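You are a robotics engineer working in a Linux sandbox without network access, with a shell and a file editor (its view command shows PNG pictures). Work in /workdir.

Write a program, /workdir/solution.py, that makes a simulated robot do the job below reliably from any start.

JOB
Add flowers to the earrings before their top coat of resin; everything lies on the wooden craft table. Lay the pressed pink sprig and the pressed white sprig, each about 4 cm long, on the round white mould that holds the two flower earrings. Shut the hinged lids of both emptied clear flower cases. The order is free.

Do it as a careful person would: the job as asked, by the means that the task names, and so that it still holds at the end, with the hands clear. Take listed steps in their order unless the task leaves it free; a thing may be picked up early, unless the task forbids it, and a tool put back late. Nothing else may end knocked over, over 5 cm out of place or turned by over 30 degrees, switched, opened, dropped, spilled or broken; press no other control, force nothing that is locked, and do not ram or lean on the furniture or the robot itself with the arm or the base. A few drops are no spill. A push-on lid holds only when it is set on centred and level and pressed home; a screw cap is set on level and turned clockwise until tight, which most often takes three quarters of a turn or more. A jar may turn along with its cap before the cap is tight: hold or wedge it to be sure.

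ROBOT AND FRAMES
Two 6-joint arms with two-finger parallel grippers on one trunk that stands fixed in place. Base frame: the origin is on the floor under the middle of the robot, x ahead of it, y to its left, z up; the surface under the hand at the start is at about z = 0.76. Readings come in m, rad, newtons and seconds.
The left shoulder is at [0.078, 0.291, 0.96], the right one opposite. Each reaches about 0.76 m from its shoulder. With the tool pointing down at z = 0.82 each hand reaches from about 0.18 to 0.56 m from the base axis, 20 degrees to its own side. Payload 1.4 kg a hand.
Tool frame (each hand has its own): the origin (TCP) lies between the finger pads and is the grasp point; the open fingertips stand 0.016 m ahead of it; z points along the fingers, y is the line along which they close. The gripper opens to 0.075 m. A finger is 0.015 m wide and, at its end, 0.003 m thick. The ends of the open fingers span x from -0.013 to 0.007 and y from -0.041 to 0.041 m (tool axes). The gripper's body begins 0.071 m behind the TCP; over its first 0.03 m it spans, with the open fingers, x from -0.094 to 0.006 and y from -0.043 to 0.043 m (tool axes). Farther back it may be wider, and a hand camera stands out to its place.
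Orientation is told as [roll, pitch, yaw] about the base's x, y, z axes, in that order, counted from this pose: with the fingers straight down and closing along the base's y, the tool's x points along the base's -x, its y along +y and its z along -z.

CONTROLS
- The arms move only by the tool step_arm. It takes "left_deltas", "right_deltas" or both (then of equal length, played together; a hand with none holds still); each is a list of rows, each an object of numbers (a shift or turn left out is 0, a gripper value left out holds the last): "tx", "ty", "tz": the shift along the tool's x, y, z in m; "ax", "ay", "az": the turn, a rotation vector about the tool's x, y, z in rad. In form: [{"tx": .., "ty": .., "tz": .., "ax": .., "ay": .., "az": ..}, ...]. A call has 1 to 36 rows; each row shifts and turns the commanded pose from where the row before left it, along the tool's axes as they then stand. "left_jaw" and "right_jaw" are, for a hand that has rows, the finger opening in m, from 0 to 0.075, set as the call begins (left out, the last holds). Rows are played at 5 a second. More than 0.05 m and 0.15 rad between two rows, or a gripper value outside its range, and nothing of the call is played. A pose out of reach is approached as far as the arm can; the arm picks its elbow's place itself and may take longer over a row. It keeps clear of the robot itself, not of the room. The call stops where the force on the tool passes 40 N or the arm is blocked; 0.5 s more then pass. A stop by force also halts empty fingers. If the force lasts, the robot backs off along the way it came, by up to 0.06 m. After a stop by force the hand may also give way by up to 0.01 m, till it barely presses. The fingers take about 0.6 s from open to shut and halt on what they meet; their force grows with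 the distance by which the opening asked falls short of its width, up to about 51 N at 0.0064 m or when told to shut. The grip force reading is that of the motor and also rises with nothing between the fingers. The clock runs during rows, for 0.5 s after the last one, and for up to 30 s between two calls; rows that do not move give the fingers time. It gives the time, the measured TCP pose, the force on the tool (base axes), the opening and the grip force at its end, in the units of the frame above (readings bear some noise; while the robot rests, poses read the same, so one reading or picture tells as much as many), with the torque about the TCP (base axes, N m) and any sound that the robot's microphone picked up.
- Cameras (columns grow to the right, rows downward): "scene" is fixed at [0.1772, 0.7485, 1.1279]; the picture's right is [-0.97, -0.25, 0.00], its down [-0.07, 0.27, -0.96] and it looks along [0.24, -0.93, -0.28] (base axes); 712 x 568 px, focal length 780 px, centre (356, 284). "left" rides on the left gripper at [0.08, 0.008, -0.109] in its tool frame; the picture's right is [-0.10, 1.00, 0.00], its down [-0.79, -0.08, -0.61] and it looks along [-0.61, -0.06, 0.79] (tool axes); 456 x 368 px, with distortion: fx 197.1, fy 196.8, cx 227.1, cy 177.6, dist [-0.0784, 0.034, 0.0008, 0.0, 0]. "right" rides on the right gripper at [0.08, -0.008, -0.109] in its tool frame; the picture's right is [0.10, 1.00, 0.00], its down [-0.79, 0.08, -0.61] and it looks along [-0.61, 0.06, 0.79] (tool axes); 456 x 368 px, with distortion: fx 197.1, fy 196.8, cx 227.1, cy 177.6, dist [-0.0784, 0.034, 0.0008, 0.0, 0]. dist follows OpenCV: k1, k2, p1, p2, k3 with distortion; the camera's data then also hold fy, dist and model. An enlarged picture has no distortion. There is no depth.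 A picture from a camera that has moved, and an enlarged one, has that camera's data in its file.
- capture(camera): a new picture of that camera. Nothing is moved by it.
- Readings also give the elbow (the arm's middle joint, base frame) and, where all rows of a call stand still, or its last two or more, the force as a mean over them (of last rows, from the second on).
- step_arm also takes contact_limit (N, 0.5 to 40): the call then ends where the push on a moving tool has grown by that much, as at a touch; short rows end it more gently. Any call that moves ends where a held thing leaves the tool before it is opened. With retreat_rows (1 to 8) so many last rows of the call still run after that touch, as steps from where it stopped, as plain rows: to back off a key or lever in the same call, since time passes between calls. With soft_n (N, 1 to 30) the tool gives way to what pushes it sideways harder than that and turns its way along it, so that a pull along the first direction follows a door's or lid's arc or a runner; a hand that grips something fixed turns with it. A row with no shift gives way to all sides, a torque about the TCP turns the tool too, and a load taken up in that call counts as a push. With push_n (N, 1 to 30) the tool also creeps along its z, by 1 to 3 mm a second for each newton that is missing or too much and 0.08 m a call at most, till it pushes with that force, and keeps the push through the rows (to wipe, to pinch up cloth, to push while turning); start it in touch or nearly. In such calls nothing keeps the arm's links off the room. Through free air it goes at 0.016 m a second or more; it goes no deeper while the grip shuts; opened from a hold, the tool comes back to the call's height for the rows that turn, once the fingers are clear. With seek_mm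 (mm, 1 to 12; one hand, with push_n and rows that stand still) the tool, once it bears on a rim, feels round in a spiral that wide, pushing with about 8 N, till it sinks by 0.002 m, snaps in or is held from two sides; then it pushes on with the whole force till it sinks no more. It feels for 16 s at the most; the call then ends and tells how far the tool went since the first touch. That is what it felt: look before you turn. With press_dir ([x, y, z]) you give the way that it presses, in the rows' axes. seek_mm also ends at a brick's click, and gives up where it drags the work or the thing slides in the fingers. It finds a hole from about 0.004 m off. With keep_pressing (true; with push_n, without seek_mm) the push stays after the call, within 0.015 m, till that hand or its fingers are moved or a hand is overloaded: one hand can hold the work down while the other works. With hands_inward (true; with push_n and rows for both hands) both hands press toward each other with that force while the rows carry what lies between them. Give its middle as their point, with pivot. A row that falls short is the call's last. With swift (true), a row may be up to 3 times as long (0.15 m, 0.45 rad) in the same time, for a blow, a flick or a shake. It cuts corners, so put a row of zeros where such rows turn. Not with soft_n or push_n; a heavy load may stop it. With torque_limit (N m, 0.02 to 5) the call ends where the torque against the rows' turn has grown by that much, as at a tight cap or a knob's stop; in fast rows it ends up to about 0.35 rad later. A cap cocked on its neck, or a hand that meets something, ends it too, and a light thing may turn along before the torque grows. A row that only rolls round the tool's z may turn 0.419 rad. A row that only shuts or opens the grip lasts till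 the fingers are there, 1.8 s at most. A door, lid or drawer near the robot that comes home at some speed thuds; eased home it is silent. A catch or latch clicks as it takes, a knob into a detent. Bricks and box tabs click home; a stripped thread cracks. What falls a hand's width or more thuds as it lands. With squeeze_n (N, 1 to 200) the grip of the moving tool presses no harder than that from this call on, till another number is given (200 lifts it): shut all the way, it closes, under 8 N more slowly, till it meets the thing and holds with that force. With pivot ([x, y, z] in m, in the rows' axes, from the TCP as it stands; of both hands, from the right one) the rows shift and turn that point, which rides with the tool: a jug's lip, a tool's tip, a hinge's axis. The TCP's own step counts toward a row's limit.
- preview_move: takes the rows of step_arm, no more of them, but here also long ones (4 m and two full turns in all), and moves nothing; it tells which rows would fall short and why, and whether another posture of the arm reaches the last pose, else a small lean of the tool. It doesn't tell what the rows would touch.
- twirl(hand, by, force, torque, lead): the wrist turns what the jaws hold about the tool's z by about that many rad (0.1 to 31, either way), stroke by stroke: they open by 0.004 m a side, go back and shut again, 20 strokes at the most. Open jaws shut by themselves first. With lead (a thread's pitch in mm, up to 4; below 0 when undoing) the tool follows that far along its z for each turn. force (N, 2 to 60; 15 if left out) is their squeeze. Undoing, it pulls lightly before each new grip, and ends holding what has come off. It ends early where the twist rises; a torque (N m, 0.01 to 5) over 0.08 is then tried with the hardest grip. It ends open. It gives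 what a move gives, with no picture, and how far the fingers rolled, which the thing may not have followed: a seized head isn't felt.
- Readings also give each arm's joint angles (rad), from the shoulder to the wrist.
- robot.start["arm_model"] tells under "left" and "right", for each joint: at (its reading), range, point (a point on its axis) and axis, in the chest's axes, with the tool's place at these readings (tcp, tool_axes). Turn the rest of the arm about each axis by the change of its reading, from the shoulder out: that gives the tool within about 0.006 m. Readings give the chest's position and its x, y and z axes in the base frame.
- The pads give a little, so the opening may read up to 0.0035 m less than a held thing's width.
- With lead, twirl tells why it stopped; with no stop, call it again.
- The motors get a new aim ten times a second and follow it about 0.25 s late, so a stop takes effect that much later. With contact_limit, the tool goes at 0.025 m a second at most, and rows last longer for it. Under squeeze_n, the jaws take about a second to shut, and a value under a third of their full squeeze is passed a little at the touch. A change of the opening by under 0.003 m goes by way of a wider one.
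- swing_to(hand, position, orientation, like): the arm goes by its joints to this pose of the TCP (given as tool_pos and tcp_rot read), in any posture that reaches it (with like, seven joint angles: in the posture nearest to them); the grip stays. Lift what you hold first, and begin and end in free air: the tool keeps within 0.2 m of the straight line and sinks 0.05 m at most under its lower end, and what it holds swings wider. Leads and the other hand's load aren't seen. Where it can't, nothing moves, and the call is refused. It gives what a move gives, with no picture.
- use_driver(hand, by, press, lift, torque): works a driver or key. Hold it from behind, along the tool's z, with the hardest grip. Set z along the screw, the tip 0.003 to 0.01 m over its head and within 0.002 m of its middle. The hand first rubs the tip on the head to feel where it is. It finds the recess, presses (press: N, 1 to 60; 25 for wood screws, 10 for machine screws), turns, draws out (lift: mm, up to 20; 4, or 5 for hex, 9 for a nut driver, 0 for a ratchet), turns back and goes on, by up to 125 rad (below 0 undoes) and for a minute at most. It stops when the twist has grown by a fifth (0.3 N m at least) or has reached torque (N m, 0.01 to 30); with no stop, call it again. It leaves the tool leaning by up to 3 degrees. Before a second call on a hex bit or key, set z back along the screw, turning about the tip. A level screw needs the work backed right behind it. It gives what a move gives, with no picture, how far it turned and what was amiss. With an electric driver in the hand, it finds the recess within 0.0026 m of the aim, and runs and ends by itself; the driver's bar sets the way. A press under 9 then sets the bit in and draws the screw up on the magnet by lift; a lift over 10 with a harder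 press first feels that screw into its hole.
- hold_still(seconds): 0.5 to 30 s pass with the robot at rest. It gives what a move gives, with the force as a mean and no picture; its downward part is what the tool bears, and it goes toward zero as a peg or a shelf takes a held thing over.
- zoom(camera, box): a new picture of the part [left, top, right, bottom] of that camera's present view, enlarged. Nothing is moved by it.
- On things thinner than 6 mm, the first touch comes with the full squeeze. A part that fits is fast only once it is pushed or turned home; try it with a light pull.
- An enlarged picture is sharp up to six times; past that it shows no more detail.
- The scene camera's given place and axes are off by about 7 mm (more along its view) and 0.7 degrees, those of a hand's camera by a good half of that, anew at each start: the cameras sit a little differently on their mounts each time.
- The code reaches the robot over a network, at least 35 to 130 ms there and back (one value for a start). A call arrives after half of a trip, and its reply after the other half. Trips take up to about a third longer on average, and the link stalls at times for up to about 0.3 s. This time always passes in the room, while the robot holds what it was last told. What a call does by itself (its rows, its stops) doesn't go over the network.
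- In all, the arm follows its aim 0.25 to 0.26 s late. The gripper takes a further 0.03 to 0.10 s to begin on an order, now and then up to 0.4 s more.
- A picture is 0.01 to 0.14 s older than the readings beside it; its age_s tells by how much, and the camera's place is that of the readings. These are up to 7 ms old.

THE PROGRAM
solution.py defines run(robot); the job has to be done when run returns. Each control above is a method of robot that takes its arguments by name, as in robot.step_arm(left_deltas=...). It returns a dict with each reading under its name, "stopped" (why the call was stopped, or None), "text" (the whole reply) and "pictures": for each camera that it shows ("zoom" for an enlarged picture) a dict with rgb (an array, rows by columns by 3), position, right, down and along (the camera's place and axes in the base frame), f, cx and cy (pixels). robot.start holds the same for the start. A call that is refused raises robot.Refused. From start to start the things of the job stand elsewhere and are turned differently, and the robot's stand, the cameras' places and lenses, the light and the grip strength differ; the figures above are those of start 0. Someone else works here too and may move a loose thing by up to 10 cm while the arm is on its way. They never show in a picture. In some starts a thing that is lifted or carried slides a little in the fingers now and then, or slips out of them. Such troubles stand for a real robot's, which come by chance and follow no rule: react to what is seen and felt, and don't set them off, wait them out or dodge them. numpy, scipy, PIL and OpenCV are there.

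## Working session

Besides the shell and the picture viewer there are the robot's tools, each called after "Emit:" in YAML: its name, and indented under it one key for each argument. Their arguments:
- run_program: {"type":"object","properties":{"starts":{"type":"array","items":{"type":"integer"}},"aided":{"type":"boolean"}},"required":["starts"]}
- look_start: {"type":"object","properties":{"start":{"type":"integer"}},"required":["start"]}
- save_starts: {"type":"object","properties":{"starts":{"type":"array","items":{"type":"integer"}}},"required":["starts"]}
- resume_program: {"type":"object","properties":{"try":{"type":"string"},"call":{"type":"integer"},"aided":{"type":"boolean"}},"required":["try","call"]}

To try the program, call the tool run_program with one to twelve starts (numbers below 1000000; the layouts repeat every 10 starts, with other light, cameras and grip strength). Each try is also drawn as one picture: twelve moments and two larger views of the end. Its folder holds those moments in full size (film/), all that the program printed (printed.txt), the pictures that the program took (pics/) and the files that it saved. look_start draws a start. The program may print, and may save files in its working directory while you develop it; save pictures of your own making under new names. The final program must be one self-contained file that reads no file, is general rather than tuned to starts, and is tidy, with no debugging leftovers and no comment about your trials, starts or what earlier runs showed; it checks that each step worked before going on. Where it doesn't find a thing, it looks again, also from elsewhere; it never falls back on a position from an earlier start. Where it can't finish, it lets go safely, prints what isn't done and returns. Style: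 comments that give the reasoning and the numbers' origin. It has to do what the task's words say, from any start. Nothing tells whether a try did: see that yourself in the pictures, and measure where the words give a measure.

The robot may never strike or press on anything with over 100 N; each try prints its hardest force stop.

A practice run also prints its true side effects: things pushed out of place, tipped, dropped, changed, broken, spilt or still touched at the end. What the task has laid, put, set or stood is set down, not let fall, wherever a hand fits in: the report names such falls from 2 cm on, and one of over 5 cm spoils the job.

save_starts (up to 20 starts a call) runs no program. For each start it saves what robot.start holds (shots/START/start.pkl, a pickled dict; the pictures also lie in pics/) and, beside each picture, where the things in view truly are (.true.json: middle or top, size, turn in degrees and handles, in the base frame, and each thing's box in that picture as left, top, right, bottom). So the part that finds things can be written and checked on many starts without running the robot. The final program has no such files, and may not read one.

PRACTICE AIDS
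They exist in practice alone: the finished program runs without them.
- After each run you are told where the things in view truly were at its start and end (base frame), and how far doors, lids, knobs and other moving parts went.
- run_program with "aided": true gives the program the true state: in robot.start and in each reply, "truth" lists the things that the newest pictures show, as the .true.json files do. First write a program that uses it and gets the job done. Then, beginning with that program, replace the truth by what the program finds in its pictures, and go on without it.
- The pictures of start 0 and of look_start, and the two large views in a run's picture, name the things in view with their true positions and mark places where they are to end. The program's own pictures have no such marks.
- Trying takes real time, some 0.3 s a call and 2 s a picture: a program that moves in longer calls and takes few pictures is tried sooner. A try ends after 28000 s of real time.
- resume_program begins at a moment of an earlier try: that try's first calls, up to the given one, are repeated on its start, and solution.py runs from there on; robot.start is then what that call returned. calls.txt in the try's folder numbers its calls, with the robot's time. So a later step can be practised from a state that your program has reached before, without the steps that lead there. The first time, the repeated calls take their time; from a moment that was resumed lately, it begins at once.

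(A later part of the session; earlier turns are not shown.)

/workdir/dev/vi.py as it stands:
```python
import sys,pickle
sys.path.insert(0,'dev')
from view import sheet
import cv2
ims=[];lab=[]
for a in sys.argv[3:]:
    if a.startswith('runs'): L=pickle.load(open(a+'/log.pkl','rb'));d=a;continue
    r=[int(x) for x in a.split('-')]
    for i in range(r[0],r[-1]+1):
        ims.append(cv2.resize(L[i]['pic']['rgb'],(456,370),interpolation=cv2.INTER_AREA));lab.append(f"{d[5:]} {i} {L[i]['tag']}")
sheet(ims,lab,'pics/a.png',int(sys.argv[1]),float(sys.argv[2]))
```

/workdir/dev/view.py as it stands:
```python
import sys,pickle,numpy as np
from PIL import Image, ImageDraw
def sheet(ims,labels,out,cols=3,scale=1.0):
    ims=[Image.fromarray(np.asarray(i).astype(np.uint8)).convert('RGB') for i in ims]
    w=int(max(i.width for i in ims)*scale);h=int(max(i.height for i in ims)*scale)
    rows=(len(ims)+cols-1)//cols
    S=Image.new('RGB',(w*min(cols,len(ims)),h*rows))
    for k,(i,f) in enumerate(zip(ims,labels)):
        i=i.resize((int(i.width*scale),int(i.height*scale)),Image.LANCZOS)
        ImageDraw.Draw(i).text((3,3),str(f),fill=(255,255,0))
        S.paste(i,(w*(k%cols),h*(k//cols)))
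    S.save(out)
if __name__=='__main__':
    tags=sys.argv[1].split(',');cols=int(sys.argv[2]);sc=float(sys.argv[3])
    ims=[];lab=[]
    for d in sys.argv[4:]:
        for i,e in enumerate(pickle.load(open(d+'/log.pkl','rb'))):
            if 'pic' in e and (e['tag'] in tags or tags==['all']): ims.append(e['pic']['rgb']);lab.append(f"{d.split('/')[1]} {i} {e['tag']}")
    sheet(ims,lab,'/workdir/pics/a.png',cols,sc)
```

Emit:
run_program:
  starts: [0,6,8]
  aided: true

```text
start 0: the program ran to its end; ended at 269 s after 251 calls; force stops 0; side effects: none; picture: runs/007_start0/film.png
truly, at the start (base frame, m): pressed sprig middle [0.289, -0.282, 0.761], turned -4.0 degrees; round silicone mould middle [0.5, -0.3, 0.765], turned -90.0 degrees; pressed sprig middle [0.441, -0.214, 0.761], turned 122.0 degrees; pink flower case lid middle [0.49, 0.105, 0.803], turned to 110.0 degrees (shut 0.0, open 125.0); white flower case lid middle [0.485, 0.205, 0.803], turned to 110.0 degrees (shut 0.0, open 125.0); tweezers middle [0.47, -0.078, 0.764], turned 7.0 degrees; tweezer leaf middle [0.461, -0.074, 0.764], turned to -0.0 degrees (shut 0.0, open 5.0); flower dish middle [0.455, -0.005, 0.767], turned -90.0 degrees; white flower case middle [0.445, 0.205, 0.767], turned -90.0 degrees; pink flower case middle [0.45, 0.105, 0.767], turned -90.0 degrees; agate palette middle [0.507, -0.219, 0.763], turned -90.0 degrees; flower earring middle [0.505, -0.282, 0.769], turned -90.0 degrees; teardrop mould middle [0.48, 0.31, 0.764], turned -90.0 degrees; flower earring middle [0.502, -0.318, 0.769], turned -90.0 degrees; nozzle collar middle [0.565, -0.301, 0.779], turned 48.0 degrees; silicone spatula middle [0.581, 0.317, 0.764], turned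 -20.0 degrees
truly, at the end (base frame, m): pressed sprig middle [0.21, -0.351, 0.761], turned -14.0 degrees; round silicone mould middle [0.501, -0.3, 0.765], turned -87.0 degrees; pressed sprig middle [0.45, -0.28, 0.761], turned 42.0 degrees; pink flower case lid middle [0.49, 0.105, 0.803], turned to 110.0 degrees (shut 0.0, open 125.0); white flower case lid middle [0.485, 0.205, 0.803], turned to 110.0 degrees (shut 0.0, open 125.0); flower earring middle [0.505, -0.282, 0.769], turned -87.0 degrees; flower earring middle [0.503, -0.318, 0.769], turned -87.0 degrees; agate palette middle [0.507, -0.219, 0.763], turned -90.0 degrees; tweezers middle [0.47, -0.078, 0.764], turned 7.0 degrees; tweezer leaf middle [0.461, -0.074, 0.764], turned to -0.0 degrees (shut 0.0, open 5.0); nozzle collar middle [0.565, -0.301, 0.779], turned 48.0 degrees; teardrop mould middle [0.48, 0.31, 0.764], turned -90.0 degrees; white flower case middle [0.445, 0.205, 0.767], turned -90.0 degrees; flower dish middle [0.455, -0.005, 0.767], turned -90.0 degrees; resin bottle middle [0.618, -0.348, 0.78], turned 48.0 degrees; trinket dish middle [0.465, -0.575, 0.767], turned -90.0 degrees
truly, parts that move: pink flower case lid turns from 0 (shut) to 125 (open) degrees: 110 at the start, 110 to 110 on the way, 110 at the end; white flower case lid turns from 0 (shut) to 125 (open) degrees: 110 at the start, 110 to 110 on the way, 110 at the end; tweezer leaf turns from 0 (shut) to 5 (open) degrees: -0 at the start, -0 to -0 on the way, -0 at the end

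start 6: the program crashed; ended at 152 s after 137 calls; force stops 0; side effects: none; picture: runs/007_start6/film.png
truly, at the start (base frame, m): pressed sprig middle [0.297, -0.184, 0.761], turned 72.0 degrees; round silicone mould middle [0.55, -0.3, 0.765], turned -90.0 degrees; pressed sprig middle [0.378, -0.285, 0.761], turned -101.0 degrees; pink flower case lid middle [0.54, 0.105, 0.803], turned to 110.0 degrees (shut 0.0, open 125.0); white flower case lid middle [0.535, 0.205, 0.803], turned to 110.0 degrees (shut 0.0, open 125.0); pink flower case middle [0.5, 0.105, 0.767], turned -90.0 degrees; tweezer leaf middle [0.511, -0.074, 0.764], turned to -0.0 degrees (shut 0.0, open 5.0); tweezers middle [0.52, -0.078, 0.764], turned 7.0 degrees; white flower case middle [0.495, 0.205, 0.767], turned -90.0 degrees; flower dish middle [0.505, -0.005, 0.767], turned -90.0 degrees; agate palette middle [0.557, -0.219, 0.763], turned -90.0 degrees; teardrop mould middle [0.53, 0.31, 0.764], turned -90.0 degrees; flower earring middle [0.555, -0.282, 0.769], turned -90.0 degrees; flower earring middle [0.552, -0.318, 0.769], turned -90.0 degrees; nozzle collar middle [0.615, -0.301, 0.779], turned 48.0 degrees; silicone spatula middle [0.631, 0.317, 0.764], turned -20.0 degrees
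truly, at the end (base frame, m): pressed sprig middle [0.249, -0.197, 0.761], turned 79.0 degrees; round silicone mould middle [0.55, -0.3, 0.765], turned -90.0 degrees; pressed sprig middle [0.365, -0.292, 0.761], turned -70.0 degrees; pink flower case lid middle [0.54, 0.105, 0.803], turned to 110.0 degrees (shut 0.0, open 125.0); white flower case lid middle [0.535, 0.205, 0.803], turned to 110.0 degrees (shut 0.0, open 125.0); tweezers middle [0.52, -0.078, 0.764], turned 7.0 degrees; tweezer leaf middle [0.511, -0.074, 0.764], turned to -0.0 degrees (shut 0.0, open 5.0); agate palette middle [0.557, -0.219, 0.763], turned -90.0 degrees; flower dish middle [0.505, -0.005, 0.767], turned -90.0 degrees; flower earring middle [0.555, -0.282, 0.769], turned -90.0 degrees; flower earring middle [0.552, -0.318, 0.769], turned -90.0 degrees; white flower case middle [0.495, 0.205, 0.767], turned -90.0 degrees; teardrop mould middle [0.53, 0.31, 0.764], turned -90.0 degrees; pink flower case middle [0.5, 0.105, 0.767], turned -90.0 degrees; nozzle collar middle [0.615, -0.301, 0.779], turned 48.0 degrees; pointed cap middle [0.52, -0.465, 0.784], turned -90.0 degrees
truly, parts that move: pink flower case lid turns from 0 (shut) to 125 (open) degrees: 110 at the start, 110 to 110 on the way, 110 at the end; white flower case lid turns from 0 (shut) to 125 (open) degrees: 110 at the start, 110 to 110 on the way, 110 at the end; tweezer leaf turns from 0 (shut) to 5 (open) degrees: -0 at the start, -0 to -0 on the way, -0 at the end
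Traceback (most recent call last):
  File "solution.py", line 1269, in run
    try: _run(robot)
         ~~~~^^^^^^^
  File "solution.py", line 1236, in run
    tip=tip+seen.place-s.place
            ^^^^^^^^^^
AttributeError: 'NoneType' object has no attribute 'place'

start 8: the program ran to its end; ended at 281 s after 270 calls; force stops 0; side effects: none; picture: runs/007_start8/film.png
truly, at the start (base frame, m): pressed sprig middle [0.305, -0.152, 0.761], turned 121.0 degrees; round silicone mould middle [0.5, -0.3, 0.765], turned -90.0 degrees; pressed sprig middle [0.374, -0.135, 0.761], turned 152.0 degrees; pink flower case lid middle [0.49, 0.105, 0.803], turned to 110.0 degrees (shut 0.0, open 125.0); white flower case lid middle [0.485, 0.205, 0.803], turned to 110.0 degrees (shut 0.0, open 125.0); white flower case middle [0.445, 0.205, 0.767], turned -90.0 degrees; tweezers middle [0.47, -0.078, 0.764], turned 7.0 degrees; tweezer leaf middle [0.461, -0.074, 0.764], turned to -0.0 degrees (shut 0.0, open 5.0); pink flower case middle [0.45, 0.105, 0.767], turned -90.0 degrees; agate palette middle [0.507, -0.219, 0.763], turned -90.0 degrees; flower dish middle [0.455, -0.005, 0.767], turned -90.0 degrees; teardrop mould middle [0.48, 0.31, 0.764], turned -90.0 degrees; flower earring middle [0.505, -0.282, 0.769], turned -90.0 degrees; flower earring middle [0.502, -0.318, 0.769], turned -90.0 degrees; nozzle collar middle [0.565, -0.301, 0.779], turned 48.0 degrees; silicone spatula middle [0.581, 0.317, 0.764], turned -20.0 degrees
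truly, at the end (base frame, m): pressed sprig middle [0.363, -0.115, 0.761], turned -22.0 degrees; round silicone mould middle [0.5, -0.3, 0.765], turned -90.0 degrees; pressed sprig middle [0.388, -0.142, 0.761], turned 159.0 degrees; pink flower case lid middle [0.49, 0.105, 0.803], turned to 110.0 degrees (shut 0.0, open 125.0); white flower case lid middle [0.485, 0.205, 0.803], turned to 110.0 degrees (shut 0.0, open 125.0); tweezers middle [0.47, -0.078, 0.764], turned 7.0 degrees; tweezer leaf middle [0.461, -0.074, 0.764], turned to -0.0 degrees (shut 0.0, open 5.0); dried floret middle [0.442, -0.014, 0.764], turned -90.0 degrees; dried floret middle [0.453, -0.021, 0.764], turned -90.0 degrees; dried floret middle [0.441, 0.001, 0.764], turned -90.0 degrees; dried floret middle [0.454, -0.007, 0.764], turned -90.0 degrees; flower dish middle [0.455, -0.005, 0.767], turned -90.0 degrees; dried floret middle [0.47, -0.015, 0.764], turned -90.0 degrees; dried floret middle [0.469, 0.001, 0.764], turned -90.0 degrees; dried floret middle [0.456, 0.011, 0.764], turned -90.0 degrees; agate palette middle [0.507, -0.219, 0.763], turned -90.0 degrees
truly, parts that move: pink flower case lid turns from 0 (shut) to 125 (open) degrees: 110 at the start, 110 to 110 on the way, 110 at the end; white flower case lid turns from 0 (shut) to 125 (open) degrees: 110 at the start, 110 to 110 on the way, 110 at the end; tweezer leaf turns from 0 (shut) to 5 (open) degrees: -0 at the start, -0 to -0 on the way, -0 at the end
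```

```bash
cd /workdir && grep -h preview runs/007_start0/out.txt | cut -c1-900; grep -h EXP runs/007_*/out.txt | cut -c1-200
```

```text
preview {'stopped': None, 'text': "right hand would fall short: row 4 (row 4: the arm would meet the robot's body; short by 0.044 m and 0.0 rad; no clear posture reaches the last pose from here; it does with the tool turned by [0.017, 0.524, -0.017] rad about the base axes)", 'right hand would fall short': "row 4 (row 4: the arm would meet the robot's body; short by 0.044 m and 0.0 rad; no clear posture reaches the last pose from here; it does with the tool turned by [0.017, 0.524, -0.017] rad about the base axes)", 'truth': [{'name': 'pressed sprig', 'centre': [0.289, -0.282, 0.761], 'size': [0.043, 0.017, 0.002], 'yaw': -4.0, 'tilt': 0, 'foot_top_z': [0.76, 0.762]}, {'name': 'round silicone mould', 'centre': [0.5, -0.3, 0.765], 'size': [0.08, 0.081, 0.011], 'yaw': -90.0, 'tilt': 0, 'foot_top_z': [0.76, 0.771]}, {'name': 'pressed sprig', 'centre': [0.441, -0.214, 0.761], 'size': [0.043,
preview {'stopped': None, 'text': 'every row is in reach', 'every row is in reach': '', 'truth': [{'name': 'pressed sprig', 'centre': [0.289, -0.282, 0.761], 'size': [0.043, 0.017, 0.002], 'yaw': -4.0, 'tilt': 0, 'foot_top_z': [0.76, 0.762]}, {'name': 'round silicone mould', 'centre': [0.5, -0.3, 0.765], 'size': [0.08, 0.081, 0.011], 'yaw': -90.0, 'tilt': 0, 'foot_top_z': [0.76, 0.771]}, {'name': 'pressed sprig', 'centre': [0.441, -0.214, 0.761], 'size': [0.043, 0.017, 0.002], 'yaw': 122.0, 'tilt': 0, 'foot_top_z': [0.76, 0.762]}, {'name': 'pink flower case lid', 'centre': [0.49, 0.105, 0.803], 'handles': [[0.502, 0.105, 0.834]], 'moves': 'turns', 'axis': [0.0, 1.0, 0.0], 'pivot': [0.48, 0.105, 0.775], 'now': 110.0, 'shut_open': [0.0, 125.0]}, {'name':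 'white flower case lid', 'centre': [0.485, 0.205, 0.803], 'handles': [[0.497, 0.205, 0.834]], 'moves': 'turns', 'axis': [0.0, 1.0, 0.0], 
preview {'stopped': None, 'text': 'right hand would fall short: row 1, 2, 3 (row 1: joint 4 at its end (1 is at the shoulder); short by 0.041 m and 0.017 rad; no clear posture reaches the last pose from here)', 'right hand would fall short': 'row 1, 2, 3 (row 1: joint 4 at its end (1 is at the shoulder); short by 0.041 m and 0.017 rad; no clear posture reaches the last pose from here)', 'truth': [{'name': 'pressed sprig', 'centre': [0.289, -0.282, 0.761], 'size': [0.043, 0.017, 0.002], 'yaw': -4.0, 'tilt': 0, 'foot_top_z': [0.76, 0.762]}, {'name': 'round silicone mould', 'centre': [0.5, -0.3, 0.765], 'size': [0.08, 0.081, 0.011], 'yaw': -90.0, 'tilt': 0, 'foot_top_z': [0.76, 0.771]}, {'name': 'pressed sprig', 'centre': [0.441, -0.214, 0.761], 'size': [0.043, 0.017, 0.002], 'yaw': 122.0, 'tilt': 0, 'foot_top_z': [0.76, 0.762]}, {'name': 'pink flower case lid', 'centre': [0.49, 0.105, 0.80
EXP white 0.0135 200 [-0.1  0.2 -0.1] [-0.9  3.2 -0.4] (0.0158, 15.0, None) 0.0158 15.1 13
EXP white 0.0125 200 [-0.8 -0.4  0. ] [-1.   2.7 -0.2] (0.0159, 24.4, None) 0.0159 24.9 17
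EXP white 0.011 10 [-0.5 -0.5 -0.3] [-1.4  2.8 -0.4] (0.0127, 0.5, None) 0.0151 3.4 21
EXP white 0.0115 200 [-0.2  3.9  9.3] [0.3 9.3 9.6] (0.0121, 0.5, None) 0.012 0.0 27
EXP white 0.0105 200 [-0.4  2.7  9.5] [-0.1  8.7  9.6] (0.0109, 0.2, None) 0.0108 0.1 31
EXP white 0.009 200 [-0.6  0.9  9.9] [-0.4  8.2  9.8] (0.0087, 0.0, None) 0.0087 0.1 35
EXP pink 0.0135 200 [-0.7 -0.7 -0.5] [-1.   0.9 -0.5] (0.0159, 15.5, None) 0.0159 15.3 39
EXP pink 0.0125 200 [-1.  -0.2 -0.3] [-0.9  1.9 -0.3] (0.0159, 25.1, None) 0.0159 24.2 43
EXP pink 0.011 10 [ 0.5  0.2 -0.3] [ 0.5  1.3 -0.4] (0.0151, 12.3, None) 0.0151 12.8 47
EXP pink 0.0115 200 [-0.1 -0.5 -0.5] [ 0.4 -0.1 -0.5] (0.0157, 31.6, None) 0.0157 31.0 51
EXP pink 0.0105 200 [ 1.3 -0.5 -0.3] [ 1.2  0.3 -0.2] (0.0146, 27.0, None) 0.0146 26.9 55
EXP pink 0.009 200 [ 0.4  0.2 -0.2] [ 0.3 -0.2 -0.3] (0.0091, 0.1, None) 0.009 0.1 59
EXP white 0.0135 200 [ 0.1  0.5 -0.3] [-0.  -1.6 -0.1] (0.0161, 17.1, None) 0.0161 16.6 13
EXP white 0.0125 200 [ 0.4  0.3 -0.2] [-0.1 -1.3 -0.4] (0.0156, 27.3, None) 0.0156 27.2 17
EXP white 0.011 10 [ 0.1 -0.4 -0.2] [-1.6 -1.7 -0.5] (0.0149, 11.7, None) 0.0149 11.7 21
EXP white 0.0115 200 [-0.4 -0.2 -0.2] [-0.9  2.4 -0.5] (0.0156, 34.8, None) 0.0156 33.7 25
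EXP white 0.0105 200 [ 0.4 -0.8 -0.2] [-0.7  2.1 -0.4] (0.0153, 46.0, None) 0.0153 45.5 29
EXP white 0.009 200 [ 0.4  0.3 -0.4] [-0.1  3.3 -0.6] (0.0154, 56.5, None) 0.0154 56.1 33
EXP white 0.0135 200 [ 0.1 -0.4 -0.8] [-0.5  2.2 -1.3] (0.0158, 23.4, None) 0.0158 22.6 13
EXP white 0.0125 200 [ 0.4 -1.1 -0.8] [-0.3  0.9 -1.2] (0.0159, 28.7, None) 0.0159 29.0 17
EXP white 0.011 10 [ 0.1 -0.9 -1.2] [-0.5  0.1 -1.1] (0.0156, 6.5, None) 0.0156 6.7 21
EXP white 0.0115 200 [ 1.  -0.8 -0.9] [ 0.3  1.4 -1.1] (0.0154, 36.1, None) 0.0154 36.4 25
EXP white 0.0105 200 [ 0.9 -1.5 -0.8] [ 0.   0.9 -0.9] (0.0156, 48.2, None) 0.0156 48.3 29
EXP white 0.009 200 [-0.2  0.3 -1.1] [-0.4  0.9 -1. ] (0.0154, 44.4, None) 0.0154 44.5 33
EXP pink 0.0135 200 [0.2 0.9 0. ] [-0.4 -1.7  0.1] (0.0156, 22.8, None) 0.0156 22.6 39
EXP pink 0.0125 200 [0.2 0.2 0.1] [-0.4 -2.4 -0.1] (0.0157, 28.7, None) 0.0157 27.8 45
EXP pink 0.011 10 [0.5 0.6 0. ] [-0.3 -0.9  0. ] (0.0104, 0.3, None) 0.0103 0.1 51
EXP pink 0.0115 200 [-0.4 -0.1  1.1] [-0.8 -3.3  0.8] (0.0109, 0.1, None) 0.0109 0.0 59
EXP pink 0.0105 200 [0.3 1.7 0.8] [0.  0.7 0.9] (0.0101, 0.8, None) 0.01 0.1 65
EXP pink 0.009 200 [-0.7  1.3  0.9] [-1.8  0.   1.1] (0.0097, 0.2, None) 0.0097 0.1 71
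```

```bash
cd /workdir && python3 dev/vi.py 5 0.65 runs/007_start8 38 39 44 45 50 51 58 59 64 65 runs/007_start0 21 24 26 27 55 runs/007_start6 34-36; grep -v '^  ' runs/007_start8/out.txt | tail -42 | cut -c1-120
```

```text
visit white 0 [ 0.387 -0.122  0.761] 0.2
sprig white [ 0.3897 -0.127   0.761 ] 0.206 347 0.128
grasps [-2.8, -2.2, -2.0, -1.9]
sprig white [ 0.3914 -0.1287  0.761 ] 0.245 347 0.151
EXP white 0.009 200 [-0.2  0.3 -1.1] [-0.4  0.9 -1. ] (0.0154, 44.4, None) 0.0154 44.5 33
visit pink 0 [ 0.327 -0.139  0.761] 0.27
visit pink 0 [ 0.369 -0.064  0.761] 0.21
sprig pink [ 0.3688 -0.063   0.761 ] 0.54 298 0.148
grasps [-2.5, -2.3, -1.8, -1.7]
sprig pink [ 0.3664 -0.0632  0.761 ] 0.594 298 0.155
EXP pink 0.0135 200 [0.2 0.9 0. ] [-0.4 -1.7  0.1] (0.0156, 22.8, None) 0.0156 22.6 39
visit pink 0 [ 0.327 -0.139  0.761] 0.27
visit pink 0 [ 0.369 -0.062  0.761] 0.22
sprig pink [ 0.3647 -0.0651  0.761 ] 0.551 301 0.151
grasps [-2.5, -2.4, -1.8, -1.7]
sprig pink [ 0.363  -0.0651  0.761 ] 0.595 302 0.151
EXP pink 0.0125 200 [0.2 0.2 0.1] [-0.4 -2.4 -0.1] (0.0157, 28.7, None) 0.0157 27.8 45
visit pink 0 [ 0.327 -0.139  0.761] 0.27
visit pink 0 [ 0.364 -0.065  0.761] 0.22
sprig pink [ 0.3633 -0.0653  0.761 ] 0.546 302 0.143
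grasps [-2.5, -2.4, -1.8, -1.7]
sprig pink [ 0.3615 -0.0656  0.761 ] 0.59 303 0.153
EXP pink 0.011 10 [0.5 0.6 0. ] [-0.3 -0.9  0. ] (0.0104, 0.3, None) 0.0103 0.1 51
visit pink 0 [ 0.327 -0.139  0.761] 0.27
visit pink 0 [ 0.364 -0.065  0.761] 0.22
visit pink 0 [ 0.4   -0.119  0.761] 0.21
sprig pink [ 0.4013 -0.1199  0.761 ] 0.529 152 0.154
grasps [9.2, 9.4, 10.0, 11.6]
sprig pink [ 0.3983 -0.1191  0.761 ] 0.599 152 0.162
EXP pink 0.0115 200 [-0.4 -0.1  1.1] [-0.8 -3.3  0.8] (0.0109, 0.1, None) 0.0109 0.0 59
visit pink 0 [ 0.327 -0.139  0.761] 0.27
visit pink 0 [ 0.401 -0.12   0.761] 0.23
sprig pink [ 0.4025 -0.1185  0.761 ] 0.537 157 0.158
grasps [9.2, 10.0, 11.4, 11.6]
sprig pink [ 0.3994 -0.1175  0.761 ] 0.598 158 0.162
EXP pink 0.0105 200 [0.3 1.7 0.8] [0.  0.7 0.9] (0.0101, 0.8, None) 0.01 0.1 65
visit pink 0 [ 0.327 -0.139  0.761] 0.27
visit pink 0 [ 0.404 -0.116  0.761] 0.22
sprig pink [ 0.4035 -0.1162  0.761 ] 0.542 162 0.163
grasps [5.3, 6.1, 12.3, 12.5]
sprig pink [ 0.4007 -0.1154  0.761 ] 0.599 162 0.169
EXP pink 0.009 200 [-0.7  1.3  0.9] [-1.8  0.   1.1] (0.0097, 0.2, None) 0.0097 0.1 71
```

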